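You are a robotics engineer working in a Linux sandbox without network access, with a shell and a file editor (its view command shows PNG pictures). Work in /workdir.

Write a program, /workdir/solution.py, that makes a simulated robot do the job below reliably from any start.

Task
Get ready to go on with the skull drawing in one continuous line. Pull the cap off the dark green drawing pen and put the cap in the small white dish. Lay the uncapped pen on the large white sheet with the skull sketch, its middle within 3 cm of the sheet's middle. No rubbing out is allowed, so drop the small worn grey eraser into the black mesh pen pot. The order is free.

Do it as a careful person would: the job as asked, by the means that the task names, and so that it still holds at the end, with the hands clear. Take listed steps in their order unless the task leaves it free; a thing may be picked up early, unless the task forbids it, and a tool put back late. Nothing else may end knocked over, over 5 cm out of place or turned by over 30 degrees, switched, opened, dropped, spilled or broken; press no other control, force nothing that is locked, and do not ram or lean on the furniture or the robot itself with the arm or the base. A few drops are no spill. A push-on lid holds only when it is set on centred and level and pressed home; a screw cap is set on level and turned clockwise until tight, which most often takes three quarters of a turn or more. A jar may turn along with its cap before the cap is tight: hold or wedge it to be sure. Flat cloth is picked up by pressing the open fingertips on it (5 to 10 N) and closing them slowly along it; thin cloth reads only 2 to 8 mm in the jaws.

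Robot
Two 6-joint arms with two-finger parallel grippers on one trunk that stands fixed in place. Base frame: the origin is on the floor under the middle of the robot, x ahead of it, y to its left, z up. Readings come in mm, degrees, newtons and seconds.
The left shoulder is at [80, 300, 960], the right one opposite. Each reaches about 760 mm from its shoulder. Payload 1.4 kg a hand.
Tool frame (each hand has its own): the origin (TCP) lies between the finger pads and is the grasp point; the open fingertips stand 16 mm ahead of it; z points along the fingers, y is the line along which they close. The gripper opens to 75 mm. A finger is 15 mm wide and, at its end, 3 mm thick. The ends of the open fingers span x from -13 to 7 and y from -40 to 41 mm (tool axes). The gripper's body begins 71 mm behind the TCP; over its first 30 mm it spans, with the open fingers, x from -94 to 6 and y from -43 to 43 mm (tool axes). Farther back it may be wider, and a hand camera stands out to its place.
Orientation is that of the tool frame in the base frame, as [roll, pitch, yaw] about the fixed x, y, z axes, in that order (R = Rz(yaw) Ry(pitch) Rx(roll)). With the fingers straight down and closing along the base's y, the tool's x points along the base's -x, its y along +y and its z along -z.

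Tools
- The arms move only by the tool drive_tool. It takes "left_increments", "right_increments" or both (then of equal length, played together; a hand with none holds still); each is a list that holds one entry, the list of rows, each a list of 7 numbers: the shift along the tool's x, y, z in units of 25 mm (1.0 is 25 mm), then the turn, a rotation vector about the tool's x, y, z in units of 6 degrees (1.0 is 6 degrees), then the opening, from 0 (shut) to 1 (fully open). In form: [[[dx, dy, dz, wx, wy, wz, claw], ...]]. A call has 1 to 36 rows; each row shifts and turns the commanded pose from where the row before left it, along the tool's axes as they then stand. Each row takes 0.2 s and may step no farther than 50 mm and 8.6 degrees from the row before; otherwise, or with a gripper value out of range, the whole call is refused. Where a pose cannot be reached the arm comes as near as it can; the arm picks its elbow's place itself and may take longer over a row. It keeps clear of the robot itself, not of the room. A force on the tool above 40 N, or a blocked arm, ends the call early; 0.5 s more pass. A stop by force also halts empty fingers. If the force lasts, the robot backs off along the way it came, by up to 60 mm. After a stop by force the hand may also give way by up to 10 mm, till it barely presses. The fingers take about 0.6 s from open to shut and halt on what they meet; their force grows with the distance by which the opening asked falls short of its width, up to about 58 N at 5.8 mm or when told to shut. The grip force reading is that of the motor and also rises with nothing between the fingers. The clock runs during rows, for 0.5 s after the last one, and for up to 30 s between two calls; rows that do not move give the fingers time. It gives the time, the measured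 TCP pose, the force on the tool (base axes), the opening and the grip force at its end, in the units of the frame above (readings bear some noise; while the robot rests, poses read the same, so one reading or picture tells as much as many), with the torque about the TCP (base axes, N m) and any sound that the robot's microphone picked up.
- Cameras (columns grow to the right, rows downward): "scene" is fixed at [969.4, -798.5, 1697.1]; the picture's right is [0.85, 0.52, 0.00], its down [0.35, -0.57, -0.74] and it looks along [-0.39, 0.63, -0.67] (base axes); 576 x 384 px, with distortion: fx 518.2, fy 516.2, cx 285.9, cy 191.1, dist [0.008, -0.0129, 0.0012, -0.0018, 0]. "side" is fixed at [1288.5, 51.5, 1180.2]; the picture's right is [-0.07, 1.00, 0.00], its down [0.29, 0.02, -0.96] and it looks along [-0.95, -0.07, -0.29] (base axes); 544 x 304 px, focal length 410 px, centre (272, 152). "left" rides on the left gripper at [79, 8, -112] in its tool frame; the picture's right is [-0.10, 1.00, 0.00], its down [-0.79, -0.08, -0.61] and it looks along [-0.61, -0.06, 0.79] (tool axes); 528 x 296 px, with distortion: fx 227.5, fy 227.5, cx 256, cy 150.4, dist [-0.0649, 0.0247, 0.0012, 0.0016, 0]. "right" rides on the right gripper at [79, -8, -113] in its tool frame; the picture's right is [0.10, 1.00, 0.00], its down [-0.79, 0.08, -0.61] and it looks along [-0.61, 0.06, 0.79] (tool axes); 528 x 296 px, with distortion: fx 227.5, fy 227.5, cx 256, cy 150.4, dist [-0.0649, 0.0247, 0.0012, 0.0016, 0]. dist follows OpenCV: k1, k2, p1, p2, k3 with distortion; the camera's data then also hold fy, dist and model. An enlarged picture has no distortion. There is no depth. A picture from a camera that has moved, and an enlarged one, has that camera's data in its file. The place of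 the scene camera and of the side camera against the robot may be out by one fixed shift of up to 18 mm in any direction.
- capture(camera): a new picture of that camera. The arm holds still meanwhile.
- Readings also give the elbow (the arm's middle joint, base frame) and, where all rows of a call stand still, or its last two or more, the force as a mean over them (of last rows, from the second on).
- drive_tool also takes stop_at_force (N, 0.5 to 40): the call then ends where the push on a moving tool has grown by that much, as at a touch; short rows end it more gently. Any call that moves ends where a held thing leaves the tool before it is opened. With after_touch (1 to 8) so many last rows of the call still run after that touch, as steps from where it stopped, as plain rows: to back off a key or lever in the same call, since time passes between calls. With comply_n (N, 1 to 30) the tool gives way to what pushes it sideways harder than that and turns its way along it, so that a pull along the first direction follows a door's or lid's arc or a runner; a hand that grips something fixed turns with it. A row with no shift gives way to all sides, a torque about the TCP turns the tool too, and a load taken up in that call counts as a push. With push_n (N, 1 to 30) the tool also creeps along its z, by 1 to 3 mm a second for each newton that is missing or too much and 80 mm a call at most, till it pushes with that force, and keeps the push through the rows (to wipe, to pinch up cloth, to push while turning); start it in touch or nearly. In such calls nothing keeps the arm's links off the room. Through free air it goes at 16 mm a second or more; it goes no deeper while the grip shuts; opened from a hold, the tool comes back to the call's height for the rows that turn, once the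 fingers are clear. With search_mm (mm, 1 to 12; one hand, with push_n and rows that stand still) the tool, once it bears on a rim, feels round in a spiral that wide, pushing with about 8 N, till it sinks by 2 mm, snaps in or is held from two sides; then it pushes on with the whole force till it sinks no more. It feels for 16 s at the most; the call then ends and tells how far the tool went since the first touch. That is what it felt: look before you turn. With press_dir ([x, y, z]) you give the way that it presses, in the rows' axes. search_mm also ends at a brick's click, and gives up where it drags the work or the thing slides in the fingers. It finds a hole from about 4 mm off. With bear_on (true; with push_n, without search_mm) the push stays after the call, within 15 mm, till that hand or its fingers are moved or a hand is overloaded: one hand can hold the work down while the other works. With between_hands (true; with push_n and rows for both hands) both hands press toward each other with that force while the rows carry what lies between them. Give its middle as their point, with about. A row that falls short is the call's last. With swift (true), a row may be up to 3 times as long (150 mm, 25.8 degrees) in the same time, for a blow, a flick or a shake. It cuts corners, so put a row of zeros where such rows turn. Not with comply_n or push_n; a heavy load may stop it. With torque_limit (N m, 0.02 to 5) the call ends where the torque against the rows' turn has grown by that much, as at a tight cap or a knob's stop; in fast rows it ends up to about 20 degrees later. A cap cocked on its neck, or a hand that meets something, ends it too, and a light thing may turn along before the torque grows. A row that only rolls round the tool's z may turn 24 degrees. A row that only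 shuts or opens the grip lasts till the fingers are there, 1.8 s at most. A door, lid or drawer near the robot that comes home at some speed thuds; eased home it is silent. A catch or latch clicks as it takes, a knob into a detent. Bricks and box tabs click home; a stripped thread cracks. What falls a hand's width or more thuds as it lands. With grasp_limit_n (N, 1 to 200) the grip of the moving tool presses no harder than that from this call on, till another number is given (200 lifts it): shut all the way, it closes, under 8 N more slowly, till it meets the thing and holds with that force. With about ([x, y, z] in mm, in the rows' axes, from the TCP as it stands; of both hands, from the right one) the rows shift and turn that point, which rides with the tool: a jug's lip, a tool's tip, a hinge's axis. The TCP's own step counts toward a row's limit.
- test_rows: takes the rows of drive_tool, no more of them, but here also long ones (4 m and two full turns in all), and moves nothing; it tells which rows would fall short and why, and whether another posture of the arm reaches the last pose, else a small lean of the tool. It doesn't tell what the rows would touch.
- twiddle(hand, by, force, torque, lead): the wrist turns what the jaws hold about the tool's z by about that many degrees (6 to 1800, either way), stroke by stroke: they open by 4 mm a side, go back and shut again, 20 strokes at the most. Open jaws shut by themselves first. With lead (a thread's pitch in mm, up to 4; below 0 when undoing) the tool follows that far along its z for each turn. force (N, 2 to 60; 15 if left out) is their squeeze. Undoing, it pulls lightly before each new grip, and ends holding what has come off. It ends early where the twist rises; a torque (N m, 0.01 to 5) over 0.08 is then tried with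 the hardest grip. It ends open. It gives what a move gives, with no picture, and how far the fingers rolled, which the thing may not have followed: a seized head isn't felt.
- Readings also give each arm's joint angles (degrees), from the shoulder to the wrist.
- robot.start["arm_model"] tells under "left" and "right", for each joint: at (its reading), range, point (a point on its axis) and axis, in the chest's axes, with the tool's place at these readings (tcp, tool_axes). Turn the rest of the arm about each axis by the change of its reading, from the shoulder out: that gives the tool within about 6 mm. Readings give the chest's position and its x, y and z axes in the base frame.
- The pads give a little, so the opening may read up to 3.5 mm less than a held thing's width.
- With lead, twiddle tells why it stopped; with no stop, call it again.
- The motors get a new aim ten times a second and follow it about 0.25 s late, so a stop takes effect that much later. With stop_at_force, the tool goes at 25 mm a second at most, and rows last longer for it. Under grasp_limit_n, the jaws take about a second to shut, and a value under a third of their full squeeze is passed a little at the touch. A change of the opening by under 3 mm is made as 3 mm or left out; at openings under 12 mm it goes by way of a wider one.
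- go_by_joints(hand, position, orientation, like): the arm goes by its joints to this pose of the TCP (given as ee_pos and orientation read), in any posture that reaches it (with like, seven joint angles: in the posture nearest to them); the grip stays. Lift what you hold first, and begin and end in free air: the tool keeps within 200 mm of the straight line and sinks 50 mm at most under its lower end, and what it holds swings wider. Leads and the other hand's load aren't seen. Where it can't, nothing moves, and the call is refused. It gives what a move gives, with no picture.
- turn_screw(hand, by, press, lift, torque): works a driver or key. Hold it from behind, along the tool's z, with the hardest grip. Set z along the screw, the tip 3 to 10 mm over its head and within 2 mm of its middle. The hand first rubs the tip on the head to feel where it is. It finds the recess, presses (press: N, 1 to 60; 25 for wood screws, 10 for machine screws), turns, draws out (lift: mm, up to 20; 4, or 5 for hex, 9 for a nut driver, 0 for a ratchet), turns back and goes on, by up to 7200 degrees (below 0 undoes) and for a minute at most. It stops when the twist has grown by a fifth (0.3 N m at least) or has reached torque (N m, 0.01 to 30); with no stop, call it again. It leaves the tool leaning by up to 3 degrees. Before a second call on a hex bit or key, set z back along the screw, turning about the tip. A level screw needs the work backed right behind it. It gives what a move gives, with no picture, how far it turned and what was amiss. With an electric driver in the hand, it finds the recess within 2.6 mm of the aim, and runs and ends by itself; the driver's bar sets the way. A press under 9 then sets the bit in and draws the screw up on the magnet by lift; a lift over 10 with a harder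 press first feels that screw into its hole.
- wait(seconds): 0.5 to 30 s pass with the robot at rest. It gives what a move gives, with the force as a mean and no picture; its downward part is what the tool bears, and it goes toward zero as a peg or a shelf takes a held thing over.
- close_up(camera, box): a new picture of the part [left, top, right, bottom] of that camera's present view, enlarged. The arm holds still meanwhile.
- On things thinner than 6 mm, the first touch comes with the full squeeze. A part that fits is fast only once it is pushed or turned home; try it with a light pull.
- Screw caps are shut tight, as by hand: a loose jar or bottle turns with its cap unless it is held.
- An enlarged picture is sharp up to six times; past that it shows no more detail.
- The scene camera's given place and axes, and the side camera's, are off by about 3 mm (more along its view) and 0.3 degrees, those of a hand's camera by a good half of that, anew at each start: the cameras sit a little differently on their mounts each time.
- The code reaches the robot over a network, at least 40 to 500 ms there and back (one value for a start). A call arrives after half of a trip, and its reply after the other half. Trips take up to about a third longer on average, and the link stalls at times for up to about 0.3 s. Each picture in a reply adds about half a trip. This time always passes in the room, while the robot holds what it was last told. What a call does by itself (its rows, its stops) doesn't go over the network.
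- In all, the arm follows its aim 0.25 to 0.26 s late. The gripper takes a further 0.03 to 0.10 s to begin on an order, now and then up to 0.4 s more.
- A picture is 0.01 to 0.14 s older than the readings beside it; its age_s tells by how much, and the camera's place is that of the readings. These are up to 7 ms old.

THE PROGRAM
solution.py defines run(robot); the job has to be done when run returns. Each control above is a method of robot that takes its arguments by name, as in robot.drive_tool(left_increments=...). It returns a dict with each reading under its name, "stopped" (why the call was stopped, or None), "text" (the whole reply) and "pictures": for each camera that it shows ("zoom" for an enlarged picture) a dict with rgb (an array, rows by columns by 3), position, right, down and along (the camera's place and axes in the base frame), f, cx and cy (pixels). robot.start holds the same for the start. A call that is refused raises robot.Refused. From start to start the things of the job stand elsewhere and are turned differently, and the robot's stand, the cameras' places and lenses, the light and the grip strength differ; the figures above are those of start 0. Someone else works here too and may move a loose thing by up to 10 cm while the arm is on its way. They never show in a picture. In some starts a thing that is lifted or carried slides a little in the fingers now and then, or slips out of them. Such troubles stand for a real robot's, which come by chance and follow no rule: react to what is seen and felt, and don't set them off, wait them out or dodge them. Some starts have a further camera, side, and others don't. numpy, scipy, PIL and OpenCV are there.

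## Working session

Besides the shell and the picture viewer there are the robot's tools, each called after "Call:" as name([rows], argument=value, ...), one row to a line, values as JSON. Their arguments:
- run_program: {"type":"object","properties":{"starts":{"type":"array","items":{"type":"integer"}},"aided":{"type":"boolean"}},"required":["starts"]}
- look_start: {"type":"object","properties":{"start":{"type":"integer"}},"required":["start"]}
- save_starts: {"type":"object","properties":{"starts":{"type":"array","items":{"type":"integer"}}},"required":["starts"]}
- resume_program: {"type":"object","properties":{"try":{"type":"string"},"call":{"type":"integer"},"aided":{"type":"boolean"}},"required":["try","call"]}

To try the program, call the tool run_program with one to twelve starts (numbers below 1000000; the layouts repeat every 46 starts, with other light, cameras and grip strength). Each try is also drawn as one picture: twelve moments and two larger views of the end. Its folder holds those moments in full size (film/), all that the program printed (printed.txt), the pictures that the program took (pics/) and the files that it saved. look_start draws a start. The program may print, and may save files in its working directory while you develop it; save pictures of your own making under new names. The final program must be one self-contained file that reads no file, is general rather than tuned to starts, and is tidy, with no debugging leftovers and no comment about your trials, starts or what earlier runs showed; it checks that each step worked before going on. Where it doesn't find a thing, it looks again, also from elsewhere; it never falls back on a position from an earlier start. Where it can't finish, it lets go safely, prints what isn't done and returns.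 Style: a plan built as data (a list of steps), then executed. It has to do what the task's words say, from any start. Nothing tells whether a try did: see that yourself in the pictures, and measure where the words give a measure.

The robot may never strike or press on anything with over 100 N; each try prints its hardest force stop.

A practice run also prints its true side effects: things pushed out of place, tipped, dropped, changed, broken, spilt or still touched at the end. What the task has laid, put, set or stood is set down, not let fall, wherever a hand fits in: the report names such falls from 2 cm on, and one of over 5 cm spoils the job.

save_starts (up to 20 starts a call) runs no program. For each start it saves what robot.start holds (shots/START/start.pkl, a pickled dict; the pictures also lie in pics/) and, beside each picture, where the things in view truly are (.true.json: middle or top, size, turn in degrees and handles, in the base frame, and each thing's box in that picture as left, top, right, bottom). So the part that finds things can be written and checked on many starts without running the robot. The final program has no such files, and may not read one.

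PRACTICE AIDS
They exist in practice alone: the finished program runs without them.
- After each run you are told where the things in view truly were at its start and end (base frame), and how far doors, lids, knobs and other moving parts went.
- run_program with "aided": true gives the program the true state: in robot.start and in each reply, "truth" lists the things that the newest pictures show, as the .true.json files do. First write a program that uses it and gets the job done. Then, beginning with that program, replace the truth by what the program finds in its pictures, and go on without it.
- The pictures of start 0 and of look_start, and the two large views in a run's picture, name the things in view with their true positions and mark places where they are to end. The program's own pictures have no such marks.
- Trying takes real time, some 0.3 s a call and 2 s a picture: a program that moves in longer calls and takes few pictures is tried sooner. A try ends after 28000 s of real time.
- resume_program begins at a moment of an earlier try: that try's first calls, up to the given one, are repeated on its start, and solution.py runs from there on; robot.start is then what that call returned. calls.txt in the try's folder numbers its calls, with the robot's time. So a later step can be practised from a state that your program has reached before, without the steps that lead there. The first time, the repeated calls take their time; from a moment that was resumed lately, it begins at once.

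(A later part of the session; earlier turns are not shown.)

View /tmp/m0.png

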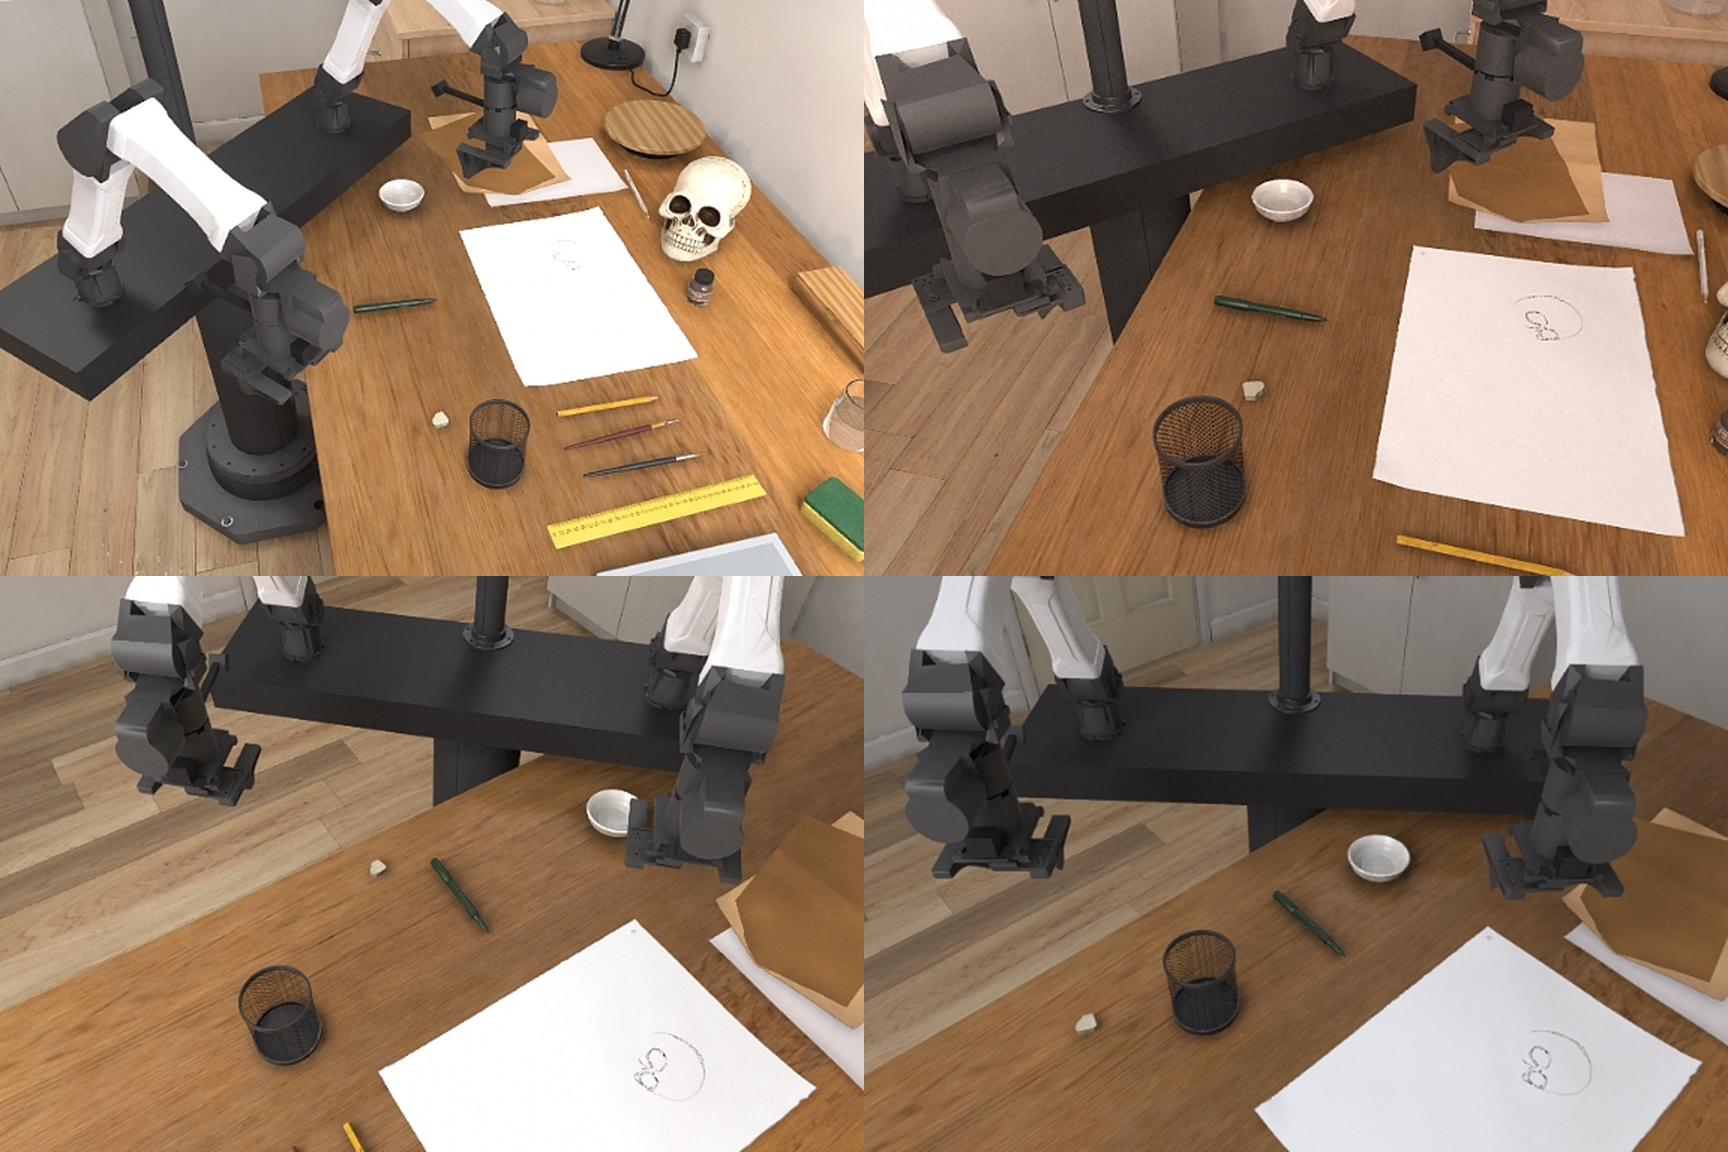

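View /tmp/m4.png

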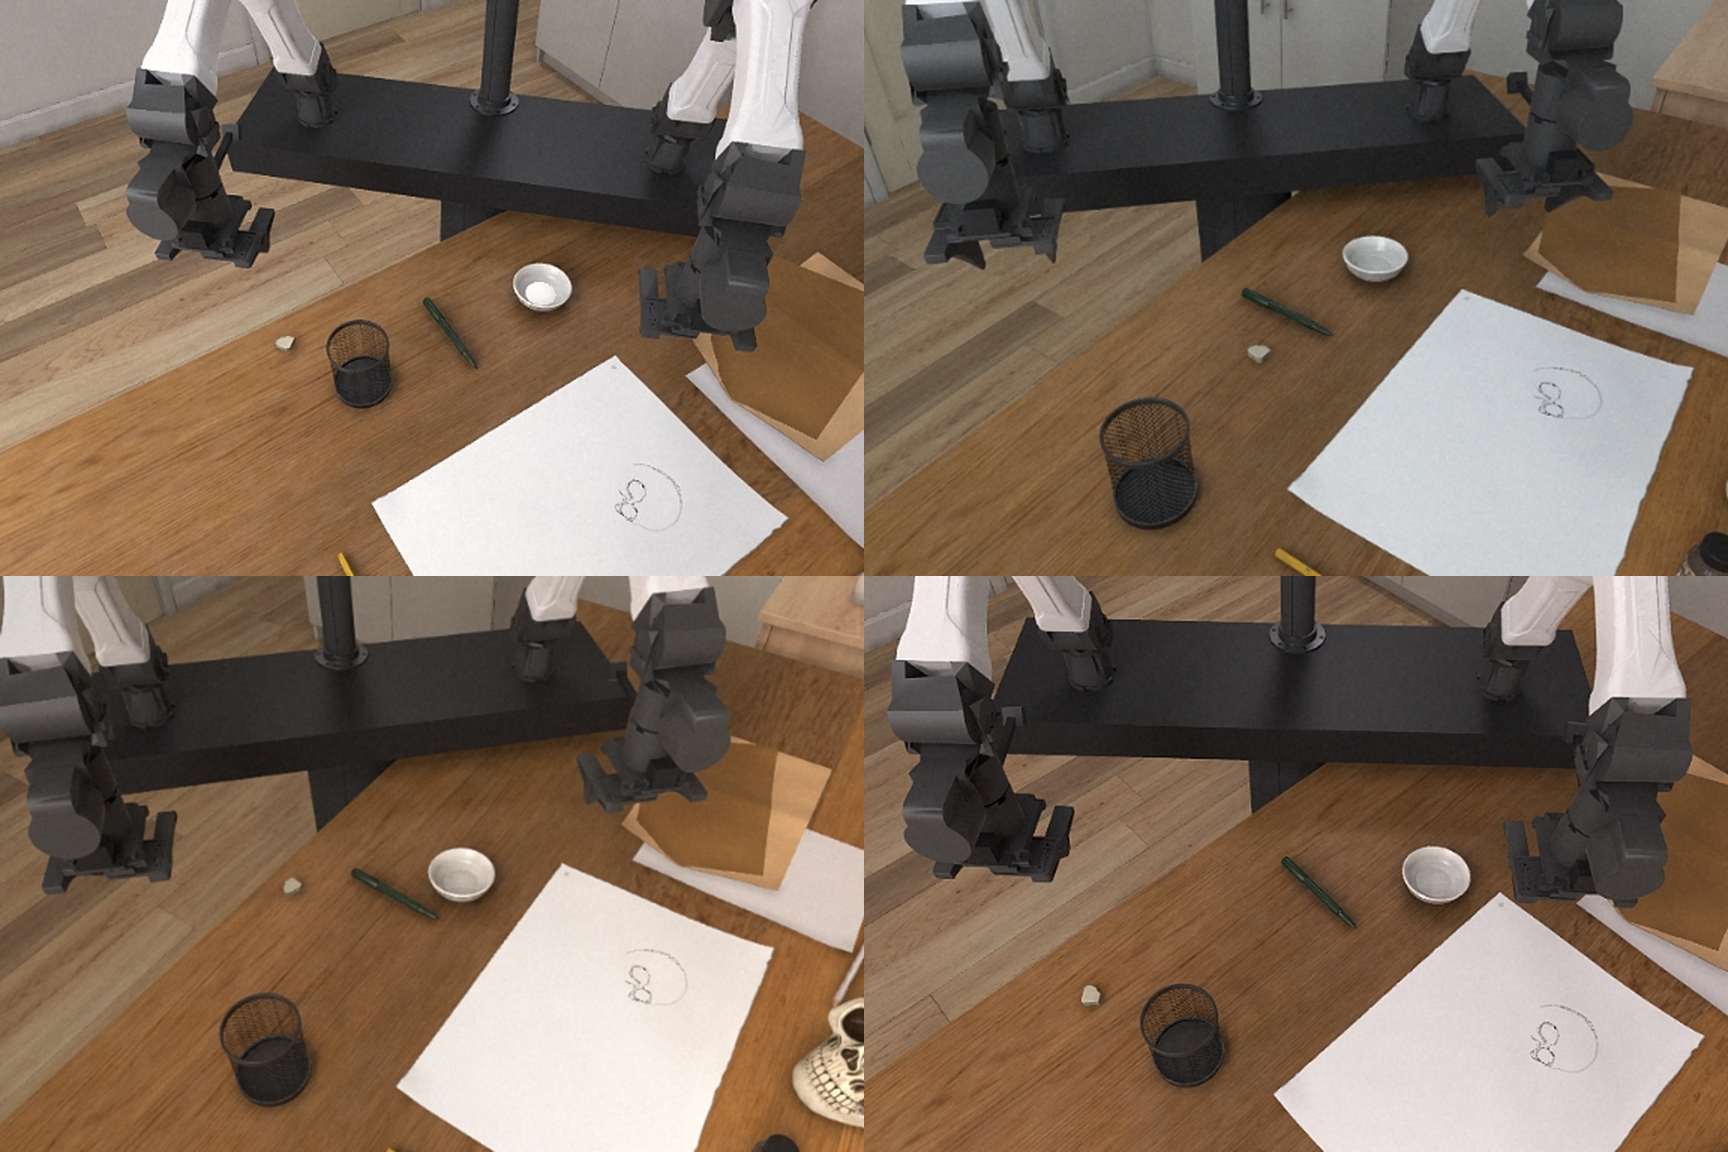

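View /tmp/m8.png

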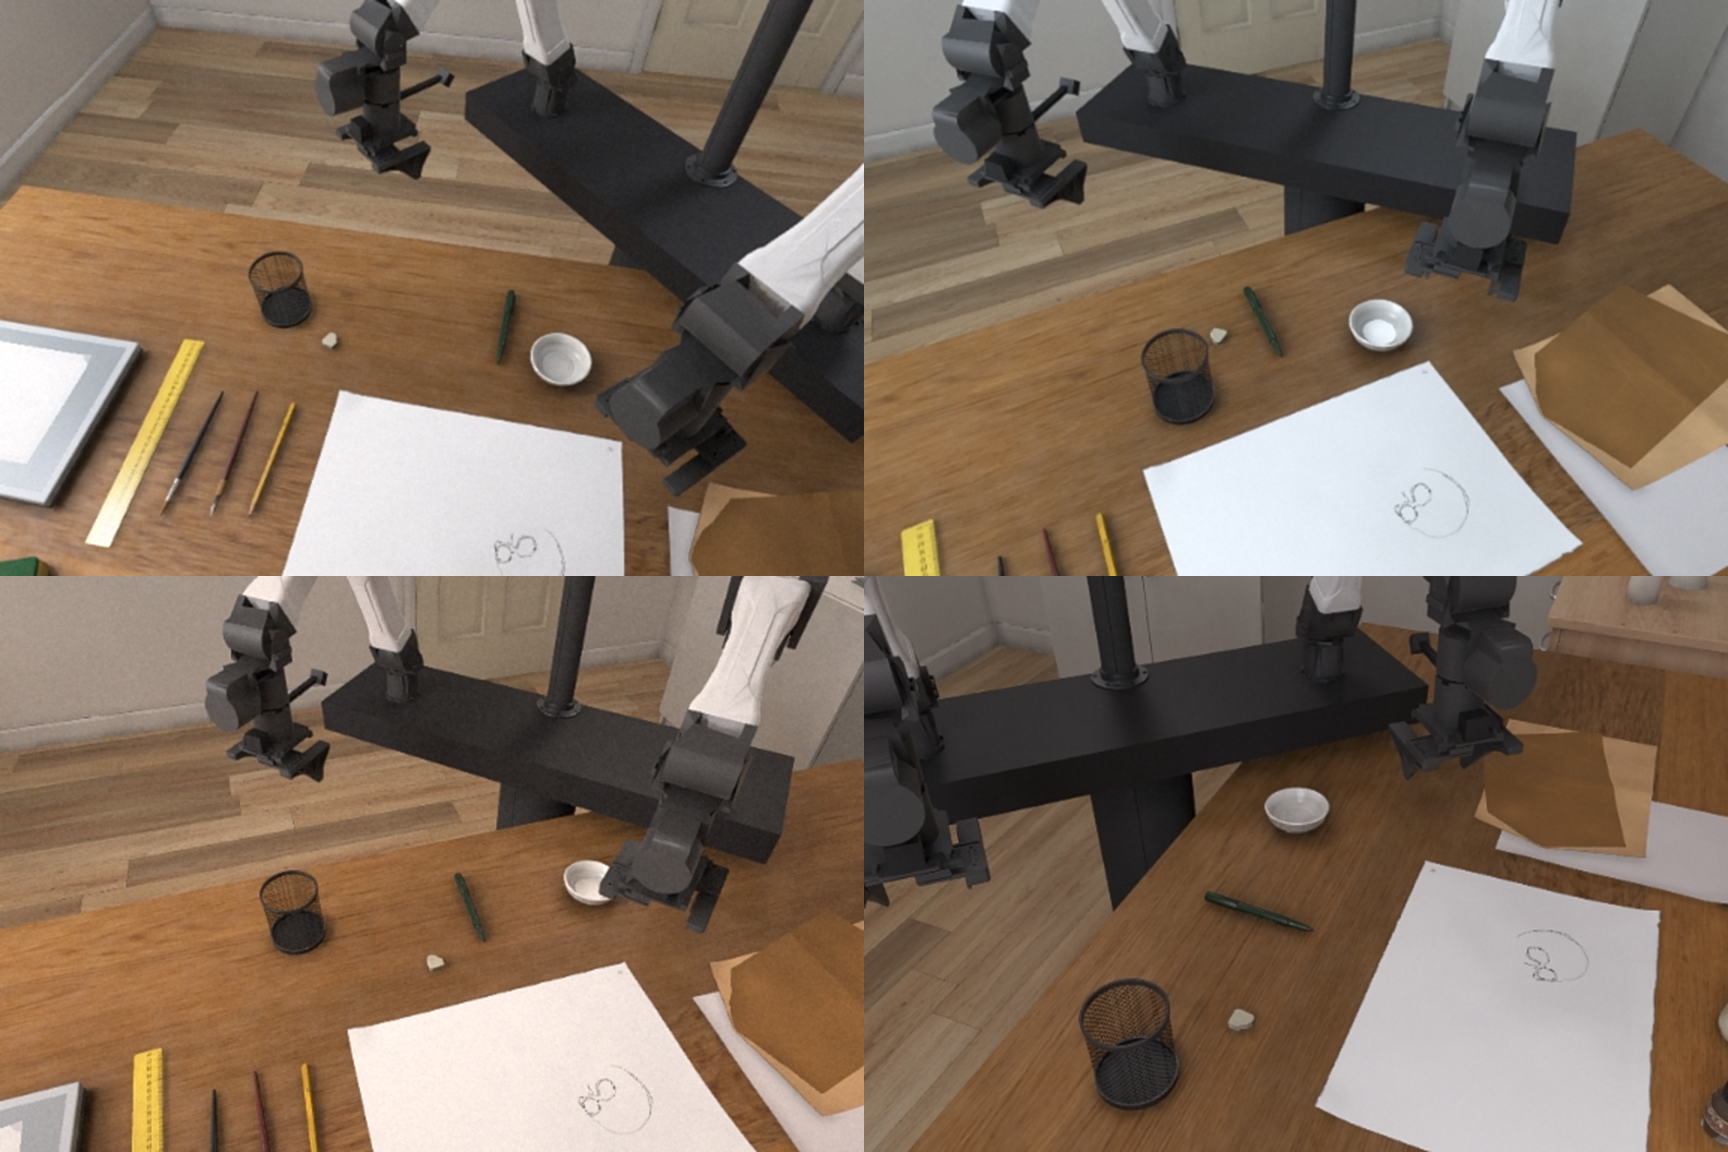

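```bash
cd /workdir; mkdir -p dev; cat > solution.py <<'E'
import numpy as np, pickle, time
from PIL import Image
def show(tag,r,h='left'):
    print(tag, r['t'], r[h+'_ee_pos'], r[h+'_orientation'], r[h+'_ft_force'], r[h+'_gripper_width'], r[h+'_gripper_force'], r['stopped'], list(r.get('pictures',{})))
def proj(c,P):
    d=np.array(P)-c['position']
    return c['cx']+c['f']*d@c['right']/(d@c['along']), c['cy']+c['f']*d@c['down']/(d@c['along'])
def run(robot):
    print([a for a in dir(robot) if not a.startswith('_')])
    s=robot.start
    log=[]
    def zoom(cam,P,w):
        u,v=proj(s['pictures'][cam],P)
        r=robot.close_up(camera=cam,box=[u-w,v-w,u+w,v+w])
        p=r['pictures']['zoom']
        print({k:(v if k!='rgb' else v.shape) for k,v in p.items()})
        log.append(r)
    z=[0,0,0,0,0,0,1]
    for i in range(3):
        r=robot.drive_tool(left_increments=[[z]]); show('zero',r)
    print(r['text'])
    r=robot.drive_tool(left_increments=[[[0,-1,0,0,0,0,1]]*8]); show('y-200',r)
    for i in range(2):
        r=robot.drive_tool(left_increments=[[z]]); show('zero',r)
    for i in range(6):
        r=robot.drive_tool(left_increments=[[[0,0,0.08,0,0,0,1]]]); show('z2',r)
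    for i in range(6):
        r=robot.drive_tool(left_increments=[[[0,0,-0.08,0,0,0,1]]]); show('z-2',r)
    for i in range(6):
        r=robot.drive_tool(left_increments=[[[0,0.08,0,0,0,0,1]]]); show('y2',r)
    for i in range(6):
        r=robot.drive_tool(left_increments=[[[0,-0.08,0,0,0,0,1]]]); show('y-2',r)
    zoom('side',np.array(r['left_ee_pos'])+[30,0,110],75)
    r=robot.drive_tool(left_increments=[[[0,0,0,0,0,1,1]]*15]); show('yaw',r)
    print(r['left_joint angles'])
    zoom('side',np.array(r['left_ee_pos'])+[0,0,110],75)
    r=robot.drive_tool(left_increments=[[[0,0,0,0,0,0,0.2]]*3]); show('close',r)
    zoom('side',np.array(r['left_ee_pos'])+[0,0,40],35)
    r=robot.drive_tool(left_increments=[[[0,0,0,0,0,-1,0.2]]*15]); show('yaw',r)
    zoom('side',np.array(r['left_ee_pos'])+[0,0,40],35)
    r=robot.capture(camera='left'); log.append(r)
    r=robot.close_up(camera='left',box=[0,0,528,296]); log.append(r)
    print({k:(v if k!='rgb' else v.shape) for k,v in r['pictures']['zoom'].items()})
    print(robot.test_rows(left_increments=[[[-12,0,4,0,0,0,1]]])['text'])
    pickle.dump(log,open('log.pkl','wb'))
E
```

```text
(no output)
```

Call:
run_program(starts=[0])

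```text
start 0: the program ran to its end; ended at 44 s after 40 calls; force stops 0; side effects: none; picture: runs/002_start0/film.png
truly, at the start (base frame, mm): drawing pen middle [411.0, 12.0, 756.0], turned 133.0 degrees; mixing dish middle [247.0, 267.0, 765.0], turned -172.0 degrees; drawing sheet middle [639.0, 209.0, 750.0], its own corners [[390.0, 250.0, 750.0], [679.0, -42.0, 758.0], [890.0, 169.0, 754.0], [593.0, 465.0, 754.0]], 100% lying open; worn eraser middle [601.0, -166.0, 754.0], turned -173.0 degrees; pen pot middle [707.0, -190.0, 799.0], turned -112.0 degrees; blank sheet middle [441.0, 527.0, 750.0], its own corners [[262.0, 500.0, 750.0], [407.0, 349.0, 753.0], [620.0, 555.0, 757.0], [475.0, 706.0, 750.0]], 100% lying open; brown wrapping paper middle [297.0, 514.0, 752.0], its own corners [[133.0, 507.0, 750.0], [330.0, 389.0, 752.0], [475.0, 516.0, 753.0], [217.0, 689.0, 756.0]], 100% lying open; buff packing paper middle [318.0, 542.0, 752.0], its own corners [[117.0, 575.0, 756.0], [341.0, 357.0, 760.0], [509.0, 515.0, 761.0], [286.0, 745.0, 756.0]], 100% lying open; pen cap middle [367.0, -27.0, 756.0], turned 133.0 degrees; white pastel pencil middle [640.0, 547.0, 754.0], turned -52.0 degrees; model skull middle [782.0, 496.0, 826.0], turned -5.0 degrees
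truly, at the end (base frame, mm): drawing pen middle [411.0, 12.0, 756.0], turned 133.0 degrees; mixing dish middle [247.0, 267.0, 765.0], turned -172.0 degrees; drawing sheet middle [639.0, 209.0, 750.0], its own corners [[390.0, 250.0, 750.0], [679.0, -42.0, 758.0], [890.0, 169.0, 754.0], [593.0, 465.0, 754.0]], 100% lying open; worn eraser middle [601.0, -166.0, 754.0], turned -173.0 degrees; pen pot middle [707.0, -190.0, 799.0], turned -112.0 degrees; pen cap middle [367.0, -27.0, 756.0], turned 133.0 degrees; graphite pencil middle [805.0, -5.0, 754.0], turned 43.0 degrees; blank sheet middle [441.0, 527.0, 750.0], its own corners [[262.0, 500.0, 750.0], [407.0, 349.0, 753.0], [620.0, 555.0, 757.0], [475.0, 706.0, 750.0]], 100% lying open; brown wrapping paper middle [297.0, 514.0, 752.0], its own corners [[133.0, 507.0, 750.0], [330.0, 389.0, 752.0], [475.0, 516.0, 753.0], [217.0, 689.0, 756.0]], 100% lying open
81.0] [179.6, -0.6, 179.7] [3.5, -2.9, 0.8] 74.9 0.0 None []
y2 24.6 [393.7, 108.4, 881.0] [179.5, -0.7, 179.7] [5.2, -2.0, -0.1] 74.9 0.1 None []
y2 25.6 [394.4, 110.7, 880.4] [179.5, -0.7, 179.7] [5.3, -3.2, -0.5] 74.9 0.0 None []
y-2 26.6 [393.7, 109.8, 880.5] [179.5, -0.7, 179.6] [1.8, -1.6, -0.5] 74.9 0.1 None []
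y-2 27.5 [393.3, 108.9, 880.6] [179.5, -0.7, 179.5] [0.4, -0.2, 0.0] 74.9 0.0 None []
y-2 28.5 [394.7, 106.6, 882.0] [179.7, -0.3, 179.6] [-2.2, 2.0, -1.2] 74.9 0.0 None []
y-2 29.5 [395.3, 105.0, 883.3] [179.8, -0.1, 179.5] [-2.5, 1.8, -0.6] 74.9 0.0 None []
y-2 30.5 [395.0, 102.7, 884.8] [179.9, 0.0, 179.5] [-3.8, 2.2, -0.1] 74.9 0.1 None []
y-2 31.5 [395.2, 100.5, 885.7] [180.0, 0.2, 179.4] [-3.5, 3.3, -0.7] 74.9 0.1 None []
{'position': array([1288.5,   51.5, 1180.2]), 'right': array([-0.0737,  0.9973,  0.    ]), 'down': array([ 0.294 ,  0.0217, -0.9556]), 'along': array([-0.953 , -0.0704, -0.2948]), 'f': 830.0, 'cx': 165.2, 'cy': 224.6, 'age_s': 0.057, 'rgb': (304, 544, 3)}
yaw 35.6 [395.8, 100.6, 880.0] [-179.4, -1.0, 90.0] [5.6, -3.2, 1.4] 74.9 0.1 None []
[36.1, 35.5, 0.0, 81.0, 64.6, 90.4, -53.9]
{'position': array([1288.5,   51.5, 1180.2]), 'right': array([-0.0737,  0.9973,  0.    ]), 'down': array([ 0.294 ,  0.0217, -0.9556]), 'along': array([-0.953 , -0.0704, -0.2948]), 'f': 830.0, 'cx': 166.6, 'cy': 225.2, 'age_s': 0.116, 'rgb': (304, 544, 3)}
close 38.2 [394.9, 101.3, 880.1] [-179.4, -0.8, 89.8] [0.9, -1.2, -2.0] 15.6 0.1 None []
{'position': array([1288.5,   51.5, 1180.2]), 'right': array([-0.0737,  0.9973,  0.    ]), 'down': array([ 0.294 ,  0.0217, -0.9556]), 'along': array([-0.953 , -0.0704, -0.2948]), 'f': 1778.6, 'cx': 49.6, 'cy': 177.2, 'age_s': 0.071, 'rgb': (304, 544, 3)}
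yaw 42.4 [394.8, 99.5, 879.4] [179.4, -0.4, 178.8] [5.9, -3.8, -0.4] 15.6 0.1 None []
{'position': array([1288.5,   51.5, 1180.2]), 'right': array([-0.0737,  0.9973,  0.    ]), 'down': array([ 0.294 ,  0.0217, -0.9556]), 'along': array([-0.953 , -0.0704, -0.2948]), 'f': 1778.6, 'cx': 53.6, 'cy': 175.9, 'age_s': 0.073, 'rgb': (304, 544, 3)}
{'position': array([317.2, 107.1, 992.4]), 'right': array([0.1185, 0.9929, 0.0122]), 'down': array([ 0.7883, -0.1015,  0.6069]), 'along': array([ 0.6038, -0.0623, -0.7947]), 'f': 218.0, 'cx': 257.6, 'cy': 151.1, 'age_s': 0.019, 'rgb': (296, 528, 3)}
left hand would fall short: row 1 (row 1: joint 4 at its end (1 is at the shoulder); short by 214.0 mm and 0.0 degrees; no clear posture reaches the last pose from here)
```

```bash
cd /workdir/runs/002_start0; ls . pics; cut -c1-400 printed.txt | head -52; python3 -c "
from PIL import Image
import glob
f=sorted(glob.glob('pics/*zoom*.png'))
M=Image.new('RGB',(1632,1368))
for j,x in enumerate(f[:4]):
    M.paste(Image.open(x).resize((816,456),Image.LANCZOS),((j%2)*816,(j//2)*456))
M.paste(Image.open(f[4]).resize((816,456),Image.LANCZOS),(0,912))
M.paste(Image.open(sorted(glob.glob('pics/*left*.png'))[-1]).resize((816,456),Image.LANCZOS),(816,912))
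M.save('/tmp/a.png')"
```

```text
.:
calls.txt
film
film.png
log.pkl
pics
printed.txt
solution.py

pics:
000_left.json
000_left.png
000_right.json
000_right.png
000_scene.json
000_scene.png
000_side.json
000_side.png
036_zoom.json
036_zoom.png
039_zoom.json
039_zoom.png
041_zoom.json
041_zoom.png
044_zoom.json
044_zoom.png
045_left.json
045_left.png
046_zoom.json
046_zoom.png
['Refused', 'start']
zero 1.4 [397.5, 300.2, 886.0] [179.5, 0.1, 179.5] [0.3, -0.4, 0.9] 74.9 0.2 None []
zero 2.4 [397.5, 300.2, 886.0] [179.5, 0.1, 179.5] [0.0, 0.4, 0.3] 74.9 0.1 None []
zero 3.3 [397.5, 300.2, 886.0] [179.5, 0.1, 179.5] [0.1, -0.1, -0.1] 74.9 0.1 None []
t: 3.3
left_ee_pos: [397.5, 300.2, 886.0]
left_orientation: [179.5, 0.1, 179.5]
left_ft_force: [0.1, -0.1, -0.1]
left_mean force: [0.08, 0.03, 0.07]
left_ft_torque: [-0.01, -0.06, 0.0]
left_gripper_width: 74.9
left_gripper_force: 0.1
left_joint angles: [0.2, 26.7, 0.0, 93.1, 60.1, 90.5, -0.2]
left_elbow: [197.9, 299.0, 1196.1]
right_ee_pos: [398.8, -303.0, 884.8]
right_orientation: [-179.6, 0.5, 180.0]
right_ft_force: [-0.2, 0.0, -0.3]
right_mean force: [0.53, -0.04, -0.11]
right_ft_torque: [0.0, 0.01, 0.04]
right_gripper_width: 74.9
right_gripper_force: 0.0
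right_joint angles: [-0.3, 26.7, 0.0, 93.3, 59.6, 90.4, -0.2]
right_elbow: [199.0, -300.9, 1196.2]
left joints allow a turn about the tool's z of: [120.0, -120.0]
chest position: [0.2, 0.0, 960.0]
chest axes: [[1.0, 0.0, 0.0], [0.0, 1.0, 0.0], [0.0, 0.0, 1.0]]
y-200 5.7 [395.4, 99.9, 886.6] [-179.9, 0.3, 179.4] [-6.1, 3.6, -1.4] 74.9 0.1 None []
zero 6.8 [395.4, 99.6, 886.7] [-179.9, 0.3, 179.3] [-4.5, 2.4, -1.3] 74.9 0.0 None []
zero 7.7 [395.5, 99.6, 886.7] [-179.9, 0.3, 179.3] [-4.4, 2.0, -0.4] 74.9 0.1 None []
z2 8.7 [395.6, 99.4, 886.4] [-179.9, 0.4, 179.4] [-2.3, 0.9, 0.4] 74.9 0.1 None []
z2 9.7 [396.5, 98.6, 886.0] [-179.8, 0.6, 179.4] [0.3, 0.1, 1.5] 74.9 0.1 None []
z2 10.7 [397.3, 98.8, 884.5] [-179.7, 0.7, 179.4] [-0.4, 0.2, 1.2] 74.9 0.1 None []
z2 11.7 [397.4, 98.8, 882.5] [-179.8, 0.6, 179.4] [-0.3, 0.1, 1.4] 74.9 0.1 None []
z2 12.7 [396.9, 99.1, 880.7] [-179.8, 0.6, 179.5] [0.4, 0.1, 1.6] 74.9 0.1 None []
z2 13.7 [397.3, 99.1, 878.1] [-179.8, 0.6, 179.5] [-0.6, 0.6, 1.9] 74.9 0.1 None []
z-2 14.7 [397.2, 99.4, 878.3] [-179.8, 0.6, 179.5] [0.3, -0.7, 1.0] 74.9 0.0 None []
z-2 15.6 [395.8, 99.9, 878.6] [-180.0, 0.3, 179.5] [-3.8, 1.8, 0.1] 74.9 0.0 None []
z-2 16.7 [394.7, 100.7, 879.1] [179.9, 0.0, 179.5] [-4.0, 2.4, -1.6] 74.9 0.2 None []
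z-2 17.6 [394.4, 100.7, 880.7] [179.8, -0.1, 179.5] [-4.0, 2.3, -1.3] 74.9 0.1 None []
z-2 18.6 [394.4, 100.2, 882.0] [179.8, -0.1, 179.4] [-3.3, 2.0, -1.2] 74.9 0.0 None []
z-2 19.6 [394.6, 100.1, 883.1] [179.8, -0.2, 179.4] [-3.0, 1.6, -0.7] 74.9 0.0 None []
y2 20.6 [395.1, 101.1, 883.3] [179.9, -0.1, 179.5] [2.4, -1.1, -0.9] 74.9 0.1 None []
y2 21.6 [395.3, 101.4, 883.2] [179.8, -0.1, 179.6] [1.7, -1.9, 0.0] 74.9 0.2 None []
y2 22.6 [393.7, 103.3, 881.5] [179.6, -0.5, 179.6] [3.8, -2.4, -0.1] 74.9 0.0 None []
y2 23.6 [394.3, 106.2, 881.0] [179.6, -0.6, 179.7] [3.5, -2.9, 0.8] 74.9 0.0 None []
y2 24.6 [393.7, 108.4, 881.0] [179.5, -0.7, 179.7] [5.2, -2.0, -0.1] 74.9 0.1 None []
y2 25.6 [394.4, 110.7, 880.4] [179.5, -0.7, 179.7] [5.3, -3.2, -0.5] 74.9 0.0 None []
y-2 26.6 [393.7, 109.8, 880.5] [179.5, -0.7, 179.6] [1.8, -1.6, -0.5] 74.9 0.1 None []
y-2 27.5 [393.3, 108.9, 880.6] [179.5, -0.7, 179.5] [0.4, -0.2, 0.0] 74.9 0.0 None []
y-2 28.5 [394.7, 106.6, 882.0] [179.7, -0.3, 179.6] [-2.2, 2.0, -1.2] 74.9 0.0 None []
y-2 29.5 [395.3, 105.0, 883.3] [179.8, -0.1, 179.5] [-2.5, 1.8, -0.6] 74.9 0.0 None []
y-2 30.5 [395.0, 102.7, 884.8] [179.9, 0.0, 179.5] [-3.8, 2.2, -0.1] 74.9 0.1 None []
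```

View /tmp/a.png

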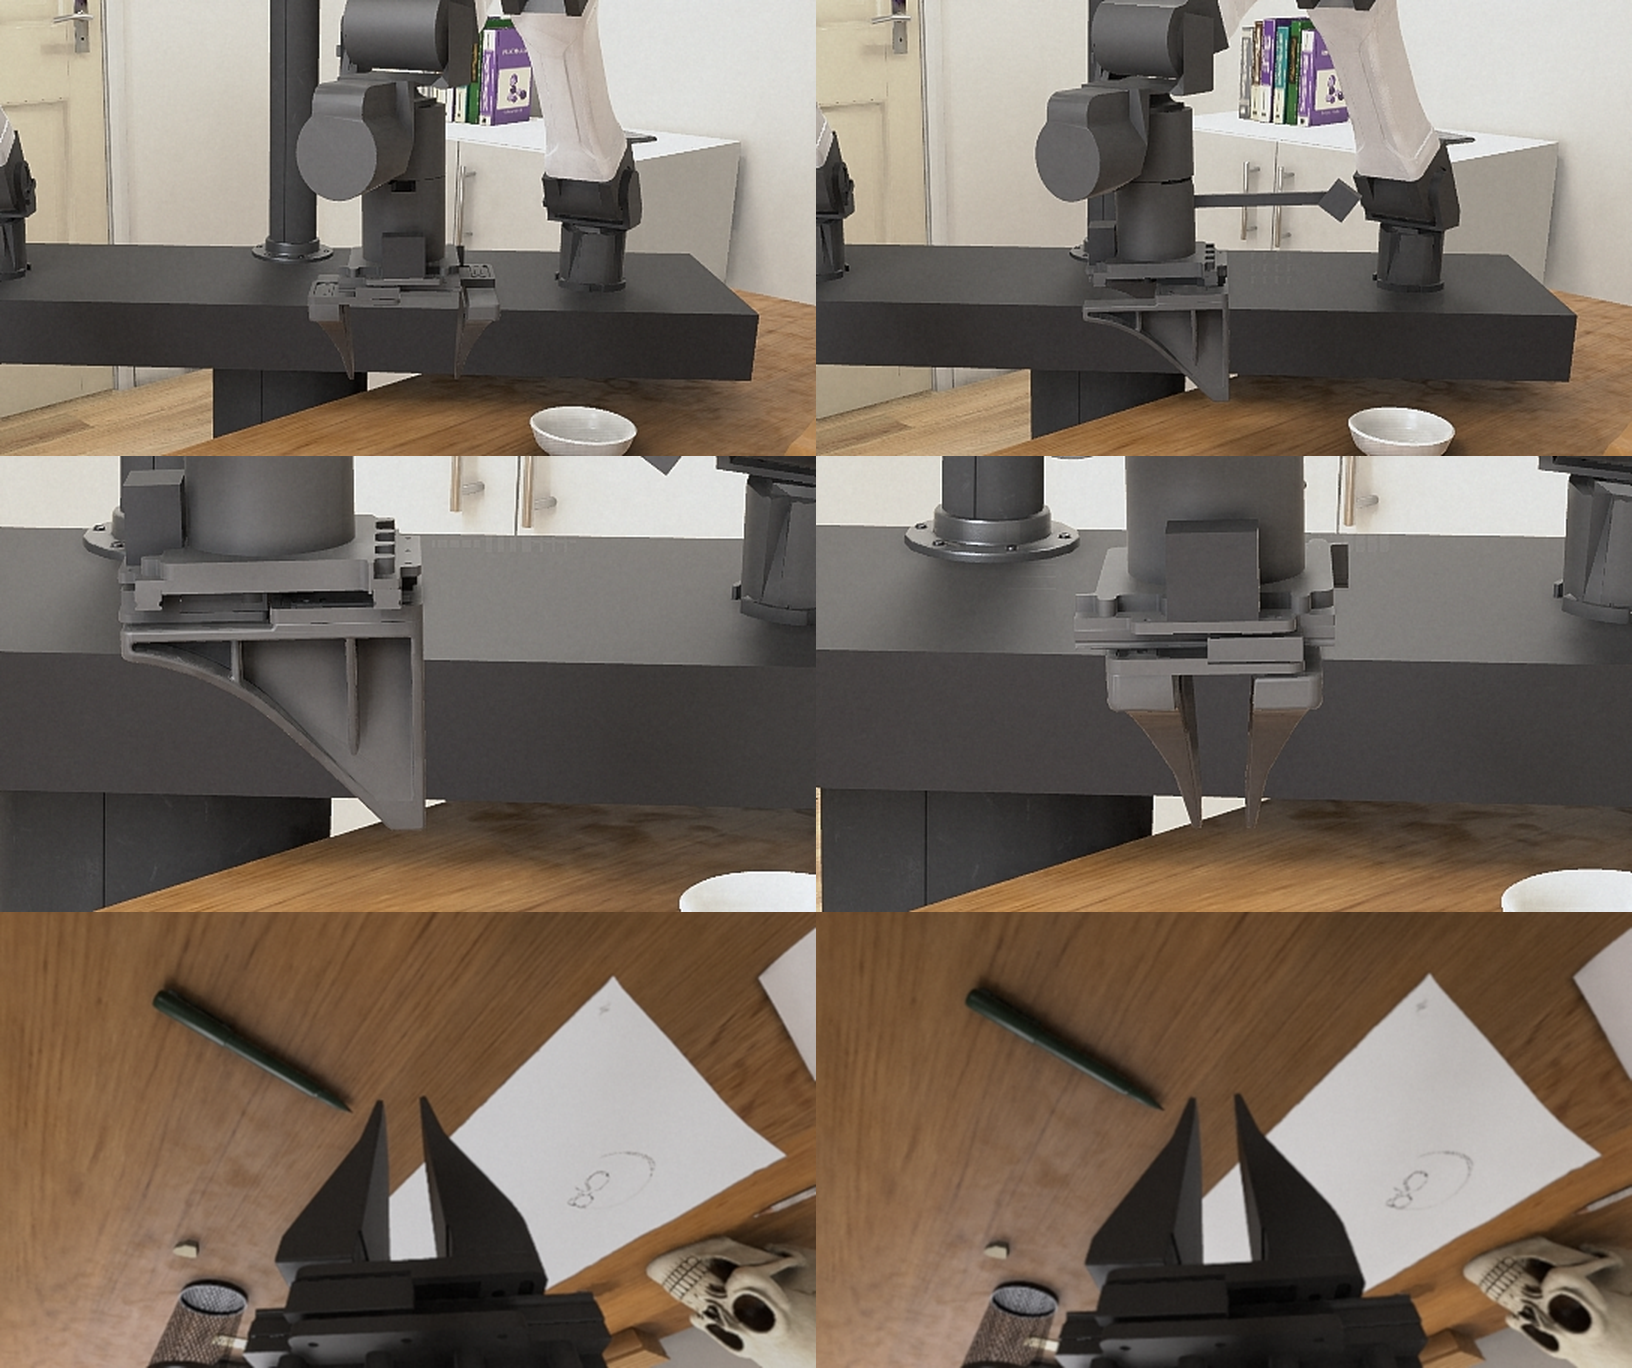

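```bash
cd /workdir; cat > dev/lib0.py <<'E'
import numpy as np, pickle, time, cv2
from scipy.spatial.transform import Rotation as Rot
UP=np.array([0,0,1.])
def rot(axis,deg): return Rot.from_rotvec(np.radians(deg)*np.asarray(axis,float)).as_matrix()
def tool_axes(heading,lean=0,roll=0):
    return rot([0,0,1],heading)@rot([1,0,0],roll)@rot([0,1,0],180-lean)
def proj(c,P):
    d=np.array(P,float)-c['position']
    return c['cx']+c['f']*d@c['right']/(d@c['along']), c['cy']+c['f']*d@c['down']/(d@c['along'])
class Arm:
    def __init__(s,bot,name):
        s.bot=bot; s.name=name; s.p=s.pos().copy(); s.R=s.axes(); s.claw=1.
    def pos(s): return np.array(s.bot.last[s.name+'_ee_pos'])
    def axes(s): return Rot.from_euler('xyz',s.bot.last[s.name+'_orientation'],degrees=True).as_matrix()
    def rows(s,p,R,claw=None,step=30,turn=7,n=1):
        if claw is not None: s.claw=claw
        w=Rot.from_matrix(s.R.T@R).as_rotvec()
        n=int(max(n,np.ceil(np.linalg.norm(p-s.p)/step),np.ceil(np.degrees(np.linalg.norm(w))/turn)))
        out=[];d=(p-s.p)/n; Rk=s.R
        for i in range(n):
            out.append([*map(float,Rk.T@d/25),*map(float,np.degrees(w)/n/6),s.claw]); Rk=Rk@Rot.from_rotvec(w/n).as_matrix()
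        s.p=np.array(p,float); s.R=R
        return out
    def go(s,p,R=None,claw=None,step=30,n=1,**kw):
        rows=s.rows(np.array(p,float),s.R if R is None else R,claw,step,n=n)
        for i in range(0,len(rows),36):
            r=s.bot.last=s.bot.robot.drive_tool(**{s.name+'_increments':[rows[i:i+36]]},**kw)
        s.show(); return r
    def show(s):
        r=s.bot.last;h=s.name
        print(h[0],r['t'],'cmd',s.p.round(1),'err',(s.pos()-s.p).round(1),np.degrees(Rot.from_matrix(s.axes()@s.R.T).as_rotvec()).round(1),'F',r[h+'_ft_force'],'w',r[h+'_gripper_width'],r[h+'_gripper_force'],'q',r[h+'_joint angles'],r['stopped'] or '')
class Bot:
    def __init__(s,robot):
        s.robot=robot; s.last=robot.start; s.L=Arm(s,'left'); s.Rt=Arm(s,'right'); s.log=[]
    def cap(s,cam,tag,box=None):
        r=s.robot.capture(camera=cam) if box is None else s.robot.close_up(camera=cam,box=[float(b) for b in box])
        s.log.append(dict(tag=tag,cam=cam,pic=list(r['pictures'].values())[0],read={k:v for k,v in s.last.items() if k not in('pictures',)},truth=r.get('truth')))
        return r
    def save(s): pickle.dump(s.log,open('log.pkl','wb'))
E
cat dev/lib0.py > solution.py; cat >> solution.py <<'E'
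def run(robot):
    b=Bot(robot); T={t['name']:t for t in robot.start['truth']}
    pen=np.array(T['drawing pen']['centre']); cap=np.array(T['pen cap']['centre']); u=(cap-pen); u[2]=0; u/=np.linalg.norm(u)
    hd=np.degrees(np.arctan2(u[1],u[0]))
    L,R=b.L,b.Rt
    L.go([300,480,950],tool_axes(30)); R.go([300,-480,950],tool_axes(-30))
    b.cap('scene','full')
    for i in range(2):
        for j in range(2): b.cap('scene','tile',[288*i,192*j,288*i+288,192*j+192])
    x,y=proj(robot.start['pictures']['scene'],pen+8*u); b.cap('scene','pen',[x-48,y-32,x+48,y+32])
    for p,h,l in [([400,250,900],0,0),([450,150,900],-25,0),([350,100,900],-40,-15),([560,240,900],-5,30),([300,200,850],-20,0)]:
        L.go(p,tool_axes(h,l)); b.cap('left','hover')
    for z in (900,800):
        L.go([*(pen-25*u)[:2],z],tool_axes(hd,35 if z<900 else 0,0),claw=.5); b.cap('left','pen')
    L.go([*(pen-25*u)[:2],900]); L.go([300,480,950],tool_axes(30))
    for p,h,l in [([450,-200,900],15,0),([400,-50,900],35,0),([600,-170,920],15,35),([300,150,900],60,35)]:
        R.go(p,tool_axes(h,l)); b.cap('right','hover')
    for z in (900,800):
        R.go([*(cap)[:2],z],tool_axes(hd+180,42 if z<900 else 0,0),claw=.5); b.cap('right','cap')
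    b.save()
E
```

```text
(no output)
```

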